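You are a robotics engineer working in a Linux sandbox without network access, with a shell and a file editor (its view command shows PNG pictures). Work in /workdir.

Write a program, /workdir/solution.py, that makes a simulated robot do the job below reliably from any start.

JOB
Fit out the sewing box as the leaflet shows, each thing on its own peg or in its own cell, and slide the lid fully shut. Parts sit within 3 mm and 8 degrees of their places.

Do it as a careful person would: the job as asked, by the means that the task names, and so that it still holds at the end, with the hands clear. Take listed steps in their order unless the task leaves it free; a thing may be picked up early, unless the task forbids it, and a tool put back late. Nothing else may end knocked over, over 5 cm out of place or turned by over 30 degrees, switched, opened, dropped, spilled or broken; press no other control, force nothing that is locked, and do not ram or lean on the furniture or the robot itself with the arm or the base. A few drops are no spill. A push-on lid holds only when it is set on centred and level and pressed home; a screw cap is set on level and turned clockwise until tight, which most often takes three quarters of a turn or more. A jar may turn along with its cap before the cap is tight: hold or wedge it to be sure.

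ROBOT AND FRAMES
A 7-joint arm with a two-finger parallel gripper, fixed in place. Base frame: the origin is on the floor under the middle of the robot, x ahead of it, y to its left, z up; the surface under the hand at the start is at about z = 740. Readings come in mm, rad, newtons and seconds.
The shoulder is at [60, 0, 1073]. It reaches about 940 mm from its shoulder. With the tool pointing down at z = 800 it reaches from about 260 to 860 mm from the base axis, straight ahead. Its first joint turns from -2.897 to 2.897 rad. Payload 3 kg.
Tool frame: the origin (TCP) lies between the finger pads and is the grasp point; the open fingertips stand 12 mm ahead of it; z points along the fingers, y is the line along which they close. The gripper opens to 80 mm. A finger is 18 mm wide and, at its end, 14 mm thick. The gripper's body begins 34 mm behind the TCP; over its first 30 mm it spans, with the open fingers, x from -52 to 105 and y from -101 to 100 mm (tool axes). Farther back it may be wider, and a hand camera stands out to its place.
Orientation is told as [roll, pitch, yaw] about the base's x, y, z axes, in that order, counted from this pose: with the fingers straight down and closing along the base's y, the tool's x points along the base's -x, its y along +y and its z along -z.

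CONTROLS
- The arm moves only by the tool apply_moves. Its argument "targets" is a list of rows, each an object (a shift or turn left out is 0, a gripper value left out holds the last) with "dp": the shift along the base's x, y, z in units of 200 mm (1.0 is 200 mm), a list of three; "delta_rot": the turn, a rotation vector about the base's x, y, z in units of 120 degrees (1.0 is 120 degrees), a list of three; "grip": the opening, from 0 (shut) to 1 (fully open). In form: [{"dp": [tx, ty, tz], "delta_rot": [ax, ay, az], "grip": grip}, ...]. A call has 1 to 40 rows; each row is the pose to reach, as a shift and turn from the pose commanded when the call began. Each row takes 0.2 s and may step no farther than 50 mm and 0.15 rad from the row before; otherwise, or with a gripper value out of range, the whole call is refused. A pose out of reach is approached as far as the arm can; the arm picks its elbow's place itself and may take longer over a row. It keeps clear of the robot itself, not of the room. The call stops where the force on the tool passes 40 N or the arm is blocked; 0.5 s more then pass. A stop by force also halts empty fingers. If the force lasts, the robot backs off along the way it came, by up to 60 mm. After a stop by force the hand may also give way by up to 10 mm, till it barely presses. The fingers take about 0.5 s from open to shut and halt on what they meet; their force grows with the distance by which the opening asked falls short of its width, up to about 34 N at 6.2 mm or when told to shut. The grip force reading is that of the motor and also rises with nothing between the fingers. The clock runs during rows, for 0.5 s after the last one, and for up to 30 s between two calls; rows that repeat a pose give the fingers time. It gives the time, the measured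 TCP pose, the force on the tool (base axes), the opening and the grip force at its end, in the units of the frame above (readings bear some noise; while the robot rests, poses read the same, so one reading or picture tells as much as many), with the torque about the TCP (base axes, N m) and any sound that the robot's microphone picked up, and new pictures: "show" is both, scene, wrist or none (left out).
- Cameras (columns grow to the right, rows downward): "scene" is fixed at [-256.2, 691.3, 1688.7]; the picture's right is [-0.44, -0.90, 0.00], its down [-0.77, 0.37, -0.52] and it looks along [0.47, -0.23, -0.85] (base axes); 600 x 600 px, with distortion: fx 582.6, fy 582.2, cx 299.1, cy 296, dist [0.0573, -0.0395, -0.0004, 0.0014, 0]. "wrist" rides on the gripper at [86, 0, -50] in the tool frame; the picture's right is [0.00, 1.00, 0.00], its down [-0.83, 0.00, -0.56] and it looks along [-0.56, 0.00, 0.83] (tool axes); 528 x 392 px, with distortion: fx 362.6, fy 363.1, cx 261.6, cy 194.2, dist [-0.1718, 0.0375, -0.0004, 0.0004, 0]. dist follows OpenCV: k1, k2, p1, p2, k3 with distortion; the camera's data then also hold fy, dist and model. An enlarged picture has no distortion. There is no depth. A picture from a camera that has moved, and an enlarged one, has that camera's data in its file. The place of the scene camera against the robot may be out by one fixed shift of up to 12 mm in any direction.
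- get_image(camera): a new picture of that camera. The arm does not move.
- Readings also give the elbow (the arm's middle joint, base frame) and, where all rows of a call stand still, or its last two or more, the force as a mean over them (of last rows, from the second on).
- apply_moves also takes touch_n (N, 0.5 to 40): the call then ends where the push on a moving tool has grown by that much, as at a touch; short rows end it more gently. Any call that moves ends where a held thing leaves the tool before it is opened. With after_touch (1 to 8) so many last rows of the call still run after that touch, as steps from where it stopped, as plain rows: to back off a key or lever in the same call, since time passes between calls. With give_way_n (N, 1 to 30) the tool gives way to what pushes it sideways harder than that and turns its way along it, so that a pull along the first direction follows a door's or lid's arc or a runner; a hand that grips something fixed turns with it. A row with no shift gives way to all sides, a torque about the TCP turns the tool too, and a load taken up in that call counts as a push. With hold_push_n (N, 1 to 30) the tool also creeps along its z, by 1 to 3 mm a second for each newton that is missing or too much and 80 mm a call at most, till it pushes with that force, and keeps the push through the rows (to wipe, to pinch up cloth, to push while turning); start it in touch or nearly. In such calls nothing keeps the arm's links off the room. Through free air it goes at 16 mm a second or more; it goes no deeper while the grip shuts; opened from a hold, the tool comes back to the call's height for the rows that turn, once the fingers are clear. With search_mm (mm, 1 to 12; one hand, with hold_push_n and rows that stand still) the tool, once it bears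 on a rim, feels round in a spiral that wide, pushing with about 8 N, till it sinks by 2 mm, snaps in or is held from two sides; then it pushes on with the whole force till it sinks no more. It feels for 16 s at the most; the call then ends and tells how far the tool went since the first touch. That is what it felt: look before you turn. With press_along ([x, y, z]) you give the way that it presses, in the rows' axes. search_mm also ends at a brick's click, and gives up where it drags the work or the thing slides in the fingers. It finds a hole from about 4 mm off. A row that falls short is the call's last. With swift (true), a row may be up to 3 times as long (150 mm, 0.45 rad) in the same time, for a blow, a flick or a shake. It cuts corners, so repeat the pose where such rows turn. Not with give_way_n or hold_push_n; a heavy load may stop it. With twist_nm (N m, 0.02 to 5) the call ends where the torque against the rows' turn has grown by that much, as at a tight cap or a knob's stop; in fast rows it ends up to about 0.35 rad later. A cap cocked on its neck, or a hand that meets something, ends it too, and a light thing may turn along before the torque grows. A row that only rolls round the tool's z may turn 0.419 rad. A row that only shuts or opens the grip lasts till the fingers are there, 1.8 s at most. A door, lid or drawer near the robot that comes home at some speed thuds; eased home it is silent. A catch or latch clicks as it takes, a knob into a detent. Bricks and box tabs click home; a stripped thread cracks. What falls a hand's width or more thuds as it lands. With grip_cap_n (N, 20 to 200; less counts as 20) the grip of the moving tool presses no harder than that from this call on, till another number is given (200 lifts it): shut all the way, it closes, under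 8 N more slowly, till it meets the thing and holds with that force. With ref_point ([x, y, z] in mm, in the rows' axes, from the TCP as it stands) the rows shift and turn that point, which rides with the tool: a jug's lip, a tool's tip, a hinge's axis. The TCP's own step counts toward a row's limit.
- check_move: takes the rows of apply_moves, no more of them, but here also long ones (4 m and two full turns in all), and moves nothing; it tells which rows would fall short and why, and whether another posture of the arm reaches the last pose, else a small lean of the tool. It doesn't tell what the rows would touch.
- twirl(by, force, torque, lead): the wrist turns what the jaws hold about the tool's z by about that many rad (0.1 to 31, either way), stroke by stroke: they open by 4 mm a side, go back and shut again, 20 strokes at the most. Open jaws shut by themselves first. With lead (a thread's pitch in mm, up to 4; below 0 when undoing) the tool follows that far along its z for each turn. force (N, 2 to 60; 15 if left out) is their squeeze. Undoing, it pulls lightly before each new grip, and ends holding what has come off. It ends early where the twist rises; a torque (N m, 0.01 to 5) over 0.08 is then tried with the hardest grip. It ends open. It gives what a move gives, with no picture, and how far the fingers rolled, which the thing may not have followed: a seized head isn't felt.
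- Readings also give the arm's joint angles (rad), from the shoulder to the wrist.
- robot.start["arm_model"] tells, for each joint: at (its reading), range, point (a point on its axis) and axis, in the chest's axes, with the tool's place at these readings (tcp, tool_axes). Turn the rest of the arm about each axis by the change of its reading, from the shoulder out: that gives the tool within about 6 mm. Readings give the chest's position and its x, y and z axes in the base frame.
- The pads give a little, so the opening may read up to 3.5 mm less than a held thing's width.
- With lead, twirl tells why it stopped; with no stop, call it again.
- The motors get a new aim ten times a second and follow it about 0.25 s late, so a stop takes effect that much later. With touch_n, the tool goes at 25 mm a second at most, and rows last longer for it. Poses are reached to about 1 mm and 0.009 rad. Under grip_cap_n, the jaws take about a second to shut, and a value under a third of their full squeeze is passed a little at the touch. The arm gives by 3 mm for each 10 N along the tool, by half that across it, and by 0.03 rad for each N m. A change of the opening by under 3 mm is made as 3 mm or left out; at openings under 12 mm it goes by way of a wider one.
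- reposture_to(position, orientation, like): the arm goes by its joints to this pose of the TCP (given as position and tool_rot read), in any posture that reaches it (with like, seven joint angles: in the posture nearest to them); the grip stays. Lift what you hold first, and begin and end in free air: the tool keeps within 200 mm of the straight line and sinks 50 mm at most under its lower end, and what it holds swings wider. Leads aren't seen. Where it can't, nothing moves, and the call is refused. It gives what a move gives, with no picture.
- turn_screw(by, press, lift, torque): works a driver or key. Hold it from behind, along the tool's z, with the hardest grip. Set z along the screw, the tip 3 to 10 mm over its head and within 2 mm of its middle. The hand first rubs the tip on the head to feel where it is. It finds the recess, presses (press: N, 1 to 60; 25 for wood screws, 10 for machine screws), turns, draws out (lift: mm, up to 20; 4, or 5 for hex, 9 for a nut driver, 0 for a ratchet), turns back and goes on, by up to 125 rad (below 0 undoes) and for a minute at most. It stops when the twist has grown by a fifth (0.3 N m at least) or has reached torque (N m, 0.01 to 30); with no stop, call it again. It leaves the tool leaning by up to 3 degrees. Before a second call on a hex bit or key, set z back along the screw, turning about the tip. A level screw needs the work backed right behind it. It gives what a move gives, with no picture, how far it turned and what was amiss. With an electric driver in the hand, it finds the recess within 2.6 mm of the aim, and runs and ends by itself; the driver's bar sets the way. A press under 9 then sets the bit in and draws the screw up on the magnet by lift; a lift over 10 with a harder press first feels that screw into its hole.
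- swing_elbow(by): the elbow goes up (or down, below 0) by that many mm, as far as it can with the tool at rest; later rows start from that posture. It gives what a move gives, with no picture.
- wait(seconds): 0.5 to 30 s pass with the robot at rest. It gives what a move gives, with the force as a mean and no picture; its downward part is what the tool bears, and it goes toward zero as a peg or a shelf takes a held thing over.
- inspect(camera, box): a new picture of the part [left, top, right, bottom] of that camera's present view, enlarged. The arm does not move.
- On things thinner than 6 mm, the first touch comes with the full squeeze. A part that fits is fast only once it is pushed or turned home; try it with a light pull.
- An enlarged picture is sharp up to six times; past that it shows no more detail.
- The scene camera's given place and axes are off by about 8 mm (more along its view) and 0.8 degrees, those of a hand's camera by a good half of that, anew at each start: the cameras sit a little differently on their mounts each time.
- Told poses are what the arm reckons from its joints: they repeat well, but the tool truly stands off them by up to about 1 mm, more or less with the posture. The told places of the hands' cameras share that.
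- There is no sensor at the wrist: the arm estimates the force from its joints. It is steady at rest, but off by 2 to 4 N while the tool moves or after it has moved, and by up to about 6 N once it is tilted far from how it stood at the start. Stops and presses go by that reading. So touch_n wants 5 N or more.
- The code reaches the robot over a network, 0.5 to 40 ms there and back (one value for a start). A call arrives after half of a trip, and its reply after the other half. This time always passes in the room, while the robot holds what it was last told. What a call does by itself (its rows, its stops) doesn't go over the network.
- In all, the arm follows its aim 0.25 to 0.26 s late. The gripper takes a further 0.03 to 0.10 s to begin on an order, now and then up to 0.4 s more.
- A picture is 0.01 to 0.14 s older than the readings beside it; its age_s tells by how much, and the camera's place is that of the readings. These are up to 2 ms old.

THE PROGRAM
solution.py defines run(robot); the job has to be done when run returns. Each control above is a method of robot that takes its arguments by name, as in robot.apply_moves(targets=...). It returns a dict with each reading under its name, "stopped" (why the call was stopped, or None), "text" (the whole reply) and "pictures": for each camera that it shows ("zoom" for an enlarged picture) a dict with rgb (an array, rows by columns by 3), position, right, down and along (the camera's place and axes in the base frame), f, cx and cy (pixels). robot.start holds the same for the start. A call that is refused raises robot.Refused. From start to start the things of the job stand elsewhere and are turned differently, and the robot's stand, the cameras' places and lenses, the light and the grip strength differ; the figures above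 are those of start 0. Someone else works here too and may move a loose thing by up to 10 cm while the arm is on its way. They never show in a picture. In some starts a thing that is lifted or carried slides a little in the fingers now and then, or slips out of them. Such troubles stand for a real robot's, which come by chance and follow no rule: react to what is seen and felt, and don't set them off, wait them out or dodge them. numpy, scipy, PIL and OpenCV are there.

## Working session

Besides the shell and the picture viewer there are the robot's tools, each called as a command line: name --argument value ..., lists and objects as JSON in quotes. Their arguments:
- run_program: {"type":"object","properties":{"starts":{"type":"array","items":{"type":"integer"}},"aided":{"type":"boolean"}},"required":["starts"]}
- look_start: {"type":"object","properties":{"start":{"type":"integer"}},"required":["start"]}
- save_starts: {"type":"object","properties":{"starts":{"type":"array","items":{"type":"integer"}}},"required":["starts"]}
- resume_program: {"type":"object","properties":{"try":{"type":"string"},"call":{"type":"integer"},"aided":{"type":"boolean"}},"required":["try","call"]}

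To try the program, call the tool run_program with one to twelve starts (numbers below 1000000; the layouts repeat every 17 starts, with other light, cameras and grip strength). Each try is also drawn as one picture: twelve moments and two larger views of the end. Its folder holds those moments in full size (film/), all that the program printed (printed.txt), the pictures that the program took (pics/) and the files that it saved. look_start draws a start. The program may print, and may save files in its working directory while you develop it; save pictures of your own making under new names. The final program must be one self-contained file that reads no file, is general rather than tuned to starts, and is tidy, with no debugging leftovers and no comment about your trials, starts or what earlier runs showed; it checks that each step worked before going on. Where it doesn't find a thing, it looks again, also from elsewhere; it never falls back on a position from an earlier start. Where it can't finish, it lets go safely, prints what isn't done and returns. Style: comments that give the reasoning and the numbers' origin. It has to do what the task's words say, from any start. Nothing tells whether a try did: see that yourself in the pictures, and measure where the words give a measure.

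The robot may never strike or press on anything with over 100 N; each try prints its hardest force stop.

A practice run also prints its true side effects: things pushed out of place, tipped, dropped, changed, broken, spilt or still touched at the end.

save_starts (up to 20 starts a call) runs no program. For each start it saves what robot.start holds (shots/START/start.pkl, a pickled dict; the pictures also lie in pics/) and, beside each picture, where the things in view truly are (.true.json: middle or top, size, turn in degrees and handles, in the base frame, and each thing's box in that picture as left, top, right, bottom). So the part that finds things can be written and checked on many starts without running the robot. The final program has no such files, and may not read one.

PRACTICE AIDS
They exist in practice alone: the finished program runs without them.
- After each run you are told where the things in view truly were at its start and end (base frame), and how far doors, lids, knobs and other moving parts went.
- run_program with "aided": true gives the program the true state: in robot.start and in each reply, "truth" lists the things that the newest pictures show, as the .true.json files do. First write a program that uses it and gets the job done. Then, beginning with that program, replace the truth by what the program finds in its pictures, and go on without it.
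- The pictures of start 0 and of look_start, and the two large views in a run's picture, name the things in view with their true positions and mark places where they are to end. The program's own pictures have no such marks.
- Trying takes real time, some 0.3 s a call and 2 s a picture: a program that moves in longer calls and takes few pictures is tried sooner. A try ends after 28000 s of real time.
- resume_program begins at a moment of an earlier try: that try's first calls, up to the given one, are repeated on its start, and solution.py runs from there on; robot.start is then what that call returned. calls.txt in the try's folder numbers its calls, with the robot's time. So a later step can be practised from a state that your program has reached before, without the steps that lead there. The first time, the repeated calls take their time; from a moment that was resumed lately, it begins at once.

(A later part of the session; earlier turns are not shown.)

```bash
cd /workdir && cat src/c_vision.py; cat dev/rp.py; cat dev/sm.py | head -80
```

```text
# ---------------------------------------------------------------- pictures

# The wrist camera in the tool frame, from its told place beside the TCP's reading.
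MOUNT = frame(Y, (-0.827, 0, -0.5622), (-0.5622, 0, 0.827), (86.2, 0, -50.5))

# Hue from, hue to (degrees) and least saturation, once the board is given its
# usual blue.  Taken from pictures of the kit, with room for shade and glare.
COLOURS = {
    "board": (192, 236, 0.17), "pink": (300, 346, 0.28), "orange": (5, 31, 0.60),
    "green": (100, 175, 0.30), "purple": (243, 290, 0.32), "brass": (20, 100, 0.35),
    "yellow": (39, 62, 0.45), "red": (345, 372, 0.45), "wood": (20, 46, 0.17),
    "brown": (-25, 38, 0.20), "deep blue": (195, 230, 0.30),
}
BOARD_BLUE = np.array([0.725, 0.99, 1.32])
PLAN_HALF, PLAN_STEP = 1200, 2
MARGIN = 40     # px by which a picture grows all round as its distortion is taken out


def finger_shape(opening):
    """Pads, shanks and mounts of both fingers in the tool frame, a little oversize."""
    fingers = Shape(1)
    for s in (-1, 1):
        for low, high, top, bottom in ((-0.5, 16, -8, 13.5), (4, 22, -16, -8), (9, 28, -40, -16)):
            fingers.solid((-11, 11), (s * (opening / 2 + low), s * (opening / 2 + high)), (top, bottom))
    return fingers


@lru_cache(maxsize=2)
def lens_maps(fx, fy, cx, cy, dist, width, height):
    """Maps that take the distortion out."""
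    told = np.array([[fx, 0, cx], [0, fy, cy], [0, 0, 1]])
    plain = np.array([[fx, 0, cx + MARGIN], [0, fx, cy + MARGIN], [0, 0, 1]])
    return cv2.initUndistortRectifyMap(told, np.array(dist), None, plain,
                                       (width + 2 * MARGIN, height + 2 * MARGIN), cv2.CV_32FC1)


def told_pose(picture):
    return frame(picture["right"], picture["down"], picture["along"], picture["position"])


def sample(image, pixels):
    """The image's values at the nearest pixels."""
    u = np.clip(np.rint(pixels[..., 0]).astype(int), 0, image.shape[1] - 1)
    v = np.clip(np.rint(pixels[..., 1]).astype(int), 0, image.shape[0] - 1)
    return image[v, u]


def warmth(rgb):
    return (rgb[..., 0] + rgb[..., 1] - 2 * rgb[..., 2]) / (rgb[..., 0] + rgb[..., 1] + rgb[..., 2] + 10)


class Camera:
    """What has been learned about a camera: its mount's error and its colour cast."""

    def __init__(self):
        self.error = np.eye(4)
        self.gains = np.ones(3)
        self.table_warmth = 0.0

    def balance(self, pictures):
        pixels = np.vstack([p["rgb"][::4, ::4].reshape(-1, 3) for p in pictures]).astype(float)
        blue = pixels[(pixels[:, 2] > 1.25 * pixels[:, 0] + 5) & (pixels[:, 1] > pixels[:, 0])]
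        if len(blue) > 200:
            tint = np.median(blue / blue.mean(1, keepdims=True), axis=0)
            self.gains = BOARD_BLUE / tint
        pixels *= self.gains
        pale = warmth(pixels[pixels.mean(1) > 80])
        if (abs(pale) < 0.06).sum() > 200:
            self.table_warmth = np.median(pale[abs(pale) < 0.06])


class View:
    """One picture, free of distortion, with the pose that it was taken from."""

    def __init__(self, picture, camera, opening=None):
        self.camera = camera
        self.told = told_pose(picture)
        self.tool = self.told @ inv(MOUNT)
        self.fingers = None if opening is None else finger_shape(opening)
        self.f, self.centre = picture["f"], np.array([picture["cx"], picture["cy"]])
        self.rgb = picture["rgb"]
        height, width = self.rgb.shape[:2]
        rows, columns = np.indices((height, width))
        if "dist" in picture:
            columns, rows = lens_maps(self.f, picture["fy"], *self.centre, tuple(picture["dist"]),
                                      width, height)
            self.rgb = cv2.remap(self.rgb, columns, rows, cv2.INTER_CUBIC, borderMode=cv2.BORDER_REPLICATE)
            self.centre = self.centre + MARGIN
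        self.valid = (columns > 2) & (columns < width - 3) & (rows > 2) & (rows < height - 3)
        self.valid[[0, -1]] = self.valid[:, [0, -1]] = False
        self.masks = {}

    @property
    def pose(self):
        return self.told @ self.camera.error

    @property
    def eye(self):
        return self.pose[:3, 3]

    def project(self, points):
        pose = self.pose
        local = (points - pose[:3, 3]) @ pose[:3, :3]
        return self.f * local[..., :2] / np.maximum(local[..., 2:], 1) + self.centre

    def meet(self, pixels, z):
        """Where the lines of sight through these pixels reach height z."""
        rays = np.c_[(pixels - self.centre) / self.f, np.ones(len(pixels))] @ self.pose[:3, :3].T
        return self.eye + rays * (z - self.eye[2]) / np.minimum(rays[:, 2:], -1e-3)

    def scale(self, point):
        """Pixels per mm at a point."""
        return self.f / max((point - self.eye) @ self.pose[:3, 2], 20)

    def sees(self, points, cover=()):
        """Which points are in the picture and behind neither fingers nor cover."""
        seen = sample(self.valid, self.project(points))
        screens = [(thing.shape, thing.pose) for thing in cover]
        for shape, pose in screens + [(self.fingers, self.tool)] * bool(self.fingers):
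            if not seen.any():
                break
            back = inv(pose)
            local, eye = carry(back, points[seen]), carry(back, self.eye)
            if shape is self.fingers or (norm(np.cross(unit(local - eye), shape.middle - eye), axis=1)
                                         < shape.radius).any():
                seen[seen] = ~shape.hides(local, eye)
        return seen

    def from_above(self, image, z):
        """The image laid on the level z, as a plan of the robot's surroundings."""
        corners = np.float32([(0, 0), (400, 0), (400, 300), (0, 300)])
        onto = np.float32((self.meet(corners, z)[:, :2] + PLAN_HALF) / PLAN_STEP)
        size = (2 * PLAN_HALF // PLAN_STEP,) * 2
        return cv2.warpPerspective(image * self.valid, cv2.getPerspectiveTransform(corners, onto), size)

    @cached_property
    def tones(self):
        """The picture with the root taken, so that edges in shade count too."""
        return cv2.GaussianBlur(np.sqrt(self.rgb.astype(np.float32) + 4), (0, 0), 0.7)

    def mask(self, colour):
        """How much each pixel has this colour, from 0 to 255."""
        if colour not in self.masks:
            rgb = cv2.GaussianBlur(self.rgb, (0, 0), 0.8) * self.camera.gains.astype(np.float32)
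            hue, saturation, _ = cv2.split(cv2.cvtColor(rgb, cv2.COLOR_RGB2HSV))
            if colour == "cream":
                # A bobbin is about 0.07 warmer than the table, wood 0.3 or more.
                warmer = warmth(rgb) - self.camera.table_warmth
                share = ramp(warmer, 0.015, 0.04) * ramp(warmer, 0.27, 0.2)
            else:
                low, high, least = COLOURS[colour]
                off = abs(wrap(hue - (low + high) / 2)) - (high - low) / 2
                share = ramp(off, 3, -3) * ramp(saturation, least - 0.06, least + 0.06)
            if colour == "brass":
                share = np.maximum(share, self.rgb[..., 1] > 235)       # it mirrors the lamps
            self.masks[colour] = (255 * share).astype(np.uint8)
        return self.masks[colour]

    @cached_property
    def plain_board(self):
        """Pixels well inside the board, whose printed grid is no edge of a thing."""
        board = cv2.morphologyEx(self.mask("board"), cv2.MORPH_CLOSE, np.ones((3, 3)))
        return cv2.erode(board, np.ones((5, 5))) > 200

    @cached_property
    def grain(self):
        """Edge normals as complex numbers of twice their angle, for a quick search."""
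        gx, gy = (cv2.Sobel(self.tones, cv2.CV_32F, *order, scale=1 / 8) for order in ((1, 0), (0, 1)))
        xx, yy, xy = (gx * gx).sum(2), (gy * gy).sum(2), (gx * gy).sum(2)
        power = xx + yy
        weight = ~self.plain_board / (power + 0.5 * cv2.GaussianBlur(power, (0, 0), 1.5) + 0.08)
        both = cv2.GaussianBlur(np.dstack([xx - yy, 2 * xy]) * weight[..., None], (0, 0), 1.0)
        return both.view(np.complex64)[..., 0]

    def edges_across(self, pixels, normals, reach, most):
        """The strongest edges within reach along each normal: offsets (px) and weights."""
        offsets = np.arange(-np.ceil(reach) - 1, np.ceil(reach) + 1.1, 0.5)
        spots = pixels[:, None] + normals[:, None] * offsets[:, None]
        aside = 1.3 * (normals @ [[0, 1], [-1, 0]])[:, None]
        left, middle, right = (cv2.remap(self.tones, (spots + s * aside).astype(np.float32), None,
                                         cv2.INTER_LINEAR, borderMode=cv2.BORDER_REPLICATE)
                               for s in (-1, 0, 1))
        mean = (left + middle + right) / 3
        slope = norm(mean[:, 2:] - mean[:, :-2], axis=2)
        askew = norm(left - right, axis=2)[:, 2:-2] / 2.6
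        before, peak, after = slope[:, :-2], slope[:, 1:-1], slope[:, 2:]
        where = offsets[2:-2] + 0.25 * (before - after) / np.minimum(before - 2 * peak + after, -1e-6)
        weight = peak ** 2 / (peak ** 2 + 4 * askew ** 2 + 0.05) * (0.6 + 0.4 * np.tanh(peak))
        weight *= (peak >= before) & (peak > after) & ~sample(self.plain_board, spots[:, 2:-2])
        best = np.argsort(-weight, axis=1)[:, :most]
        weight = np.take_along_axis(weight, best, 1)
        return np.where(weight > 0, np.take_along_axis(where, best, 1), 0), weight


# ------------------------------------------------------------ fitting poses

class Match:
    """A shape's outline in one view, with the picture's edges found near it."""

    def __init__(self, view, shape, pose, cover, reach):
        points, ways, outward = shape.outline(carry(inv(pose), view.eye))
        points, ways = carry(pose, points), ways @ pose[:3, :3].T
        pixels = view.project(points)
        tangents = view.project(points + 0.1 * ways) - pixels
        centre = carry(pose, shape.middle)
        self.view, self.scale = view, view.scale(centre)
        keep = view.sees(points, cover) & (norm(tangents, axis=1) > 0.025 * self.scale)
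        self.count = keep.sum()
        if not self.count:
            return
        self.pixels, self.points = pixels[keep], points[keep]
        normals = unit(tangents[keep]) @ [[0, 1], [-1, 0]]
        side = (view.project(self.points + 0.1 * outward[keep] @ pose[:3, :3].T) - self.pixels) * normals
        self.normals = normals
        self.outward = normals * np.sign(side.sum(1).round(6))[:, None]
        span = max(2.0, reach * self.scale)
        self.offsets, self.weights = view.edges_across(self.pixels, normals, span, 3 + int(span / 3))
        # How each sample moves along its normal (px) as the pose is nudged.
        axes = view.pose[:3, :3]
        local = (self.points - view.eye) @ axes
        pull = np.c_[normals, -(normals * local[:, :2]).sum(1) / local[:, 2]] * view.f / local[:, 2:]
        self.by_camera = -np.c_[pull, np.cross(local, pull)]
        pull = pull @ axes.T
        self.by_pose = np.c_[pull, np.cross(self.points - centre, pull)]

    def nearest(self, moved, width):
        """Each sample's likeliest edge after moving so far: its offset and weight."""
        weights = self.weights * np.exp(-0.5 * ((self.offsets - moved[:, None]) / width) ** 2)
        best = np.arange(self.count), weights.argmax(1)
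        return self.offsets[best], weights[best]

    def width(self, mm):
        return np.hypot(0.6, mm * self.scale)


def match_all(views, shape, pose, cover, reach):
    matches = [Match(view, shape, pose, cover, reach) for view in views]
    return [match for match in matches if match.count]


def best_step(matches, spread, reach):
    """The nudge that lays the outline best on the edges, by shrinking random search.

    Plain descent would catch on the wrong one of two parallel edges.
    """
    mean, root = np.zeros(6), np.eye(6)
    picks = [RANDOM.permutation(m.count)[:500 // len(matches)] for m in matches]
    for mm in reach * np.array([0.25, 0.18, 0.12, 0.08, 0.05, 0.04]):
        trials = mean + RANDOM.normal(size=(700, 6)) @ root.T
        score = -0.5 * (trials ** 2).sum(1)
        for m, pick in zip(matches, picks):
            pitch = m.width(mm) / 2
            bins = np.arange(-reach * m.scale - 4, reach * m.scale + 4, pitch)
            near = np.exp(-0.125 * ((m.offsets[pick, None] - bins[:, None]) / pitch) ** 2)
            table = (m.weights[pick, None] * near).max(2)
            moved = trials @ (m.by_pose[pick] @ spread).T
            index = np.clip(np.rint((moved - bins[0]) / pitch).astype(int), 0, len(bins) - 1)
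            score += table[np.arange(len(pick)), index].sum(1)
        elite = trials[np.argsort(-score)[:30]]
        mean, root = elite[:10].mean(0), np.linalg.cholesky(1.5 * np.cov(elite.T) + 1e-4 * np.eye(6))
    return spread @ mean


def spread_of(shifts, degrees, along=np.eye(3), about=np.eye(3), lever=np.zeros(3)):
    """How far a pose may be off, along three axes and about three, as a matrix.
    The lever runs from the point that the thing turns about to its middle."""
    spread = np.zeros((6, 6))
    spread[:3, :3], spread[3:, 3:] = along * shifts, about * np.radians(degrees)
    spread[:3, 3:] = np.cross(spread[3:, 3:].T, lever).T
    return spread


def refine(shape, pose, views, spread, cover=()):
    """The pose near the given one that fits the views' edges best."""
    reach = min(16.0, 2.2 * max(norm(spread[:3], 2), shape.radius * norm(spread[3:], 2)))
    total = np.zeros(6)
    while reach > 2.5:
        matches = match_all(views, shape, pose, cover, reach)
        if not matches:
            return pose
        step = best_step(matches, spread * (1 if not total.any() else 0.3), reach)
        pose, total = nudge(pose, step, carry(pose, shape.middle)), total + step
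        reach *= 0.3
    for mm in (0.6, 0.3, 0.2):
        matches = match_all(views, shape, pose, cover, 3 * mm)
        # Neighbouring samples err together, so each counts as good to 1.5 px only.
        prior = inv(spread @ spread.T) * 1.5 ** 2
        step = np.zeros(6)
        for _ in range(3):
            left, right = prior.copy(), -prior @ total
            for m in matches:
                offsets, weights = m.nearest(m.by_pose @ step, m.width(mm))
                left += m.by_pose.T * weights @ m.by_pose
                right += m.by_pose.T * weights @ offsets
            step = np.linalg.solve(left, right)
        pose, total = nudge(pose, step, carry(pose, shape.middle)), total + step
    return pose


def calibrate(camera, shape, pose, views, cover=()):
    """Learn the camera's error on its mount from a thing seen with the hand turned
    in several ways; gives the thing's pose.  Each view is first fitted alone,
    because the error (up to about 10 mm and 0.8 degrees) puts them at odds."""
    alone = [refine(shape, pose, [view], spread_of(6, 1), cover) for view in views]
    prior = np.diag(np.r_[[30] * 3, [0.003, 0.003, 0.2], [10] * 3, [0.02] * 3] ** -2.0)
    for mm in (0.6, 0.6, 0.4, 0.3, 0.2):
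        left, right, centre = prior.copy(), np.zeros(12), carry(pose, shape.middle)
        for view, own in zip(views, alone):
            for m in match_all([view], shape, own, cover, 3 * mm):
                offsets, weights = m.nearest(np.zeros(m.count), m.width(mm))
                offsets = offsets + m.by_pose @ np.r_[carry(own, shape.middle) - centre, rotvec(pose, own)]
                both = np.c_[m.by_pose, m.by_camera]
                left += both.T * weights @ both
                right += both.T * weights @ offsets
        step = np.linalg.solve(left, right)
        pose = nudge(pose, step[:6], centre)
        camera.error = camera.error @ nudge(np.eye(4), step[6:], np.zeros(3))
        alone = [refine(shape, pose, [view], spread_of(1, 0.2), cover) for view in views]
    return pose


from lib import *
import cv2
exec(src('z'))
class Replay:
    def __init__(s,d):
        d=glob.glob(f'/workdir/runs/{d}*')[0]; s.S=S=pickle.load(open(d+'/trace.pkl','rb')); s.ev=S['events']
        s.files=[f for f in sorted(glob.glob(d+'/pics/*.png'),key=lambda f:int(f.split('/')[-1].split('_')[0])) if not f.split('/')[-1].startswith('000')]
        class R: start=pickle.load(open('/workdir/shots/0/start.pkl','rb'))
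        s.job=Job(R()); s.b=b=s.job.bench; b.camera.error,b.camera.gains,b.camera.table_warmth=S['camera']; b.board=S['board']
        def mk(sol,pose):
            sh=Shape(1); sh.solids=sol; return Thing(sh,pose)
        b.ground,b.leaflet,b.clutter=[[mk(*t) for t in ts] for ts in S['extras']]
    def view(s,n):
        "n counts from 1, as p<n> in the trace"
        c,p,o=s.S['pics'][n-1]; return View(dict(p,rgb=cv2.imread(s.files[n-1])[:,:,::-1].copy()),s.b.camera,o)
    def at(s,e):
        b=s.b
        for p,P in zip(b.parts,e['poses']): p.pose=None if P is None else P.copy()
        b.held=None if e['held'] is None else b.parts[e['held']]; b.hold=e['hold']; b.arm.pose=b.arm.aim=e['tool']
        return None if e['part'] is None else b.parts[e['part']]
    def event(s,pic,name=None): return [e for e in s.ev if e['pic']==pic and name in (None,e['name'])][0]
import sys,re,glob
def short(l):
    l=re.sub(r'stopped in row (\d+): the force on the tool changed.*?lies on the r',r'touch r\1',l); l=re.sub(r'\s+',' ',l); l=l.replace('[ ','[').replace(' ]',']').replace('est-true','e').replace('off home','').replace('final=','')
    return l[:200]
def vec(l,key): return [float(x) for x in re.search(re.escape(key)+r' *\[([^\]]*)\]',l).group(1).split()]
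for d in sys.argv[1:]:
  for f in sorted(glob.glob(f'/workdir/runs/{d}/trace.txt')):
    L=open(f).read().split('\n'); print('==',f.split('/')[-2]); i=0; ok=[]
    while i<len(L):
        b=L[i:i+8]; b=[x for x in b]; n=6
        if len(b)>1 and '  tab ' in b[1]: b.pop(1); n+=1
        k=[j for j,x in enumerate(b[:6]) if 'track' in x and 'True' in x]
        for j in k[::-1]: b.pop(j); n+=1
        if len(b)>=6 and 'locate' in b[0] and 'final=True' in b[1] and 'grasp True' in b[2] and ' hold ' in b[3] and 'let go' in b[4] and 'HOME' in b[5]:
            mv=max(map(abs,vec(b[3],'moved'))); sc=lambda l:max(map(float,re.findall(r'(?:fit|find)(0\.\d\d)',l)[-2:])); err=float(re.search(r'err (\S+)',b[5]).group(1))
            et=max(map(abs,vec(b[3],'est-true'))) if 'est-true' in b[3] else 0
            if mv<1.6 and et<2 and err<2.5:
                ok.append(f"{b[0].split('locate ')[1][:3]} {sc(b[0])*100:.0f}/{sc(b[5])*100:.0f} {err}"); i+=n; continue
        if ok: print('   ok:',', '.join(ok)); ok=[]
        l=L[i]; i+=1
        if l and not any(w in l for w in ('grasp True','stock box')) and not ('watch' in l and max(map(abs,vec(l,'watch')))<2): print(short(l))
```

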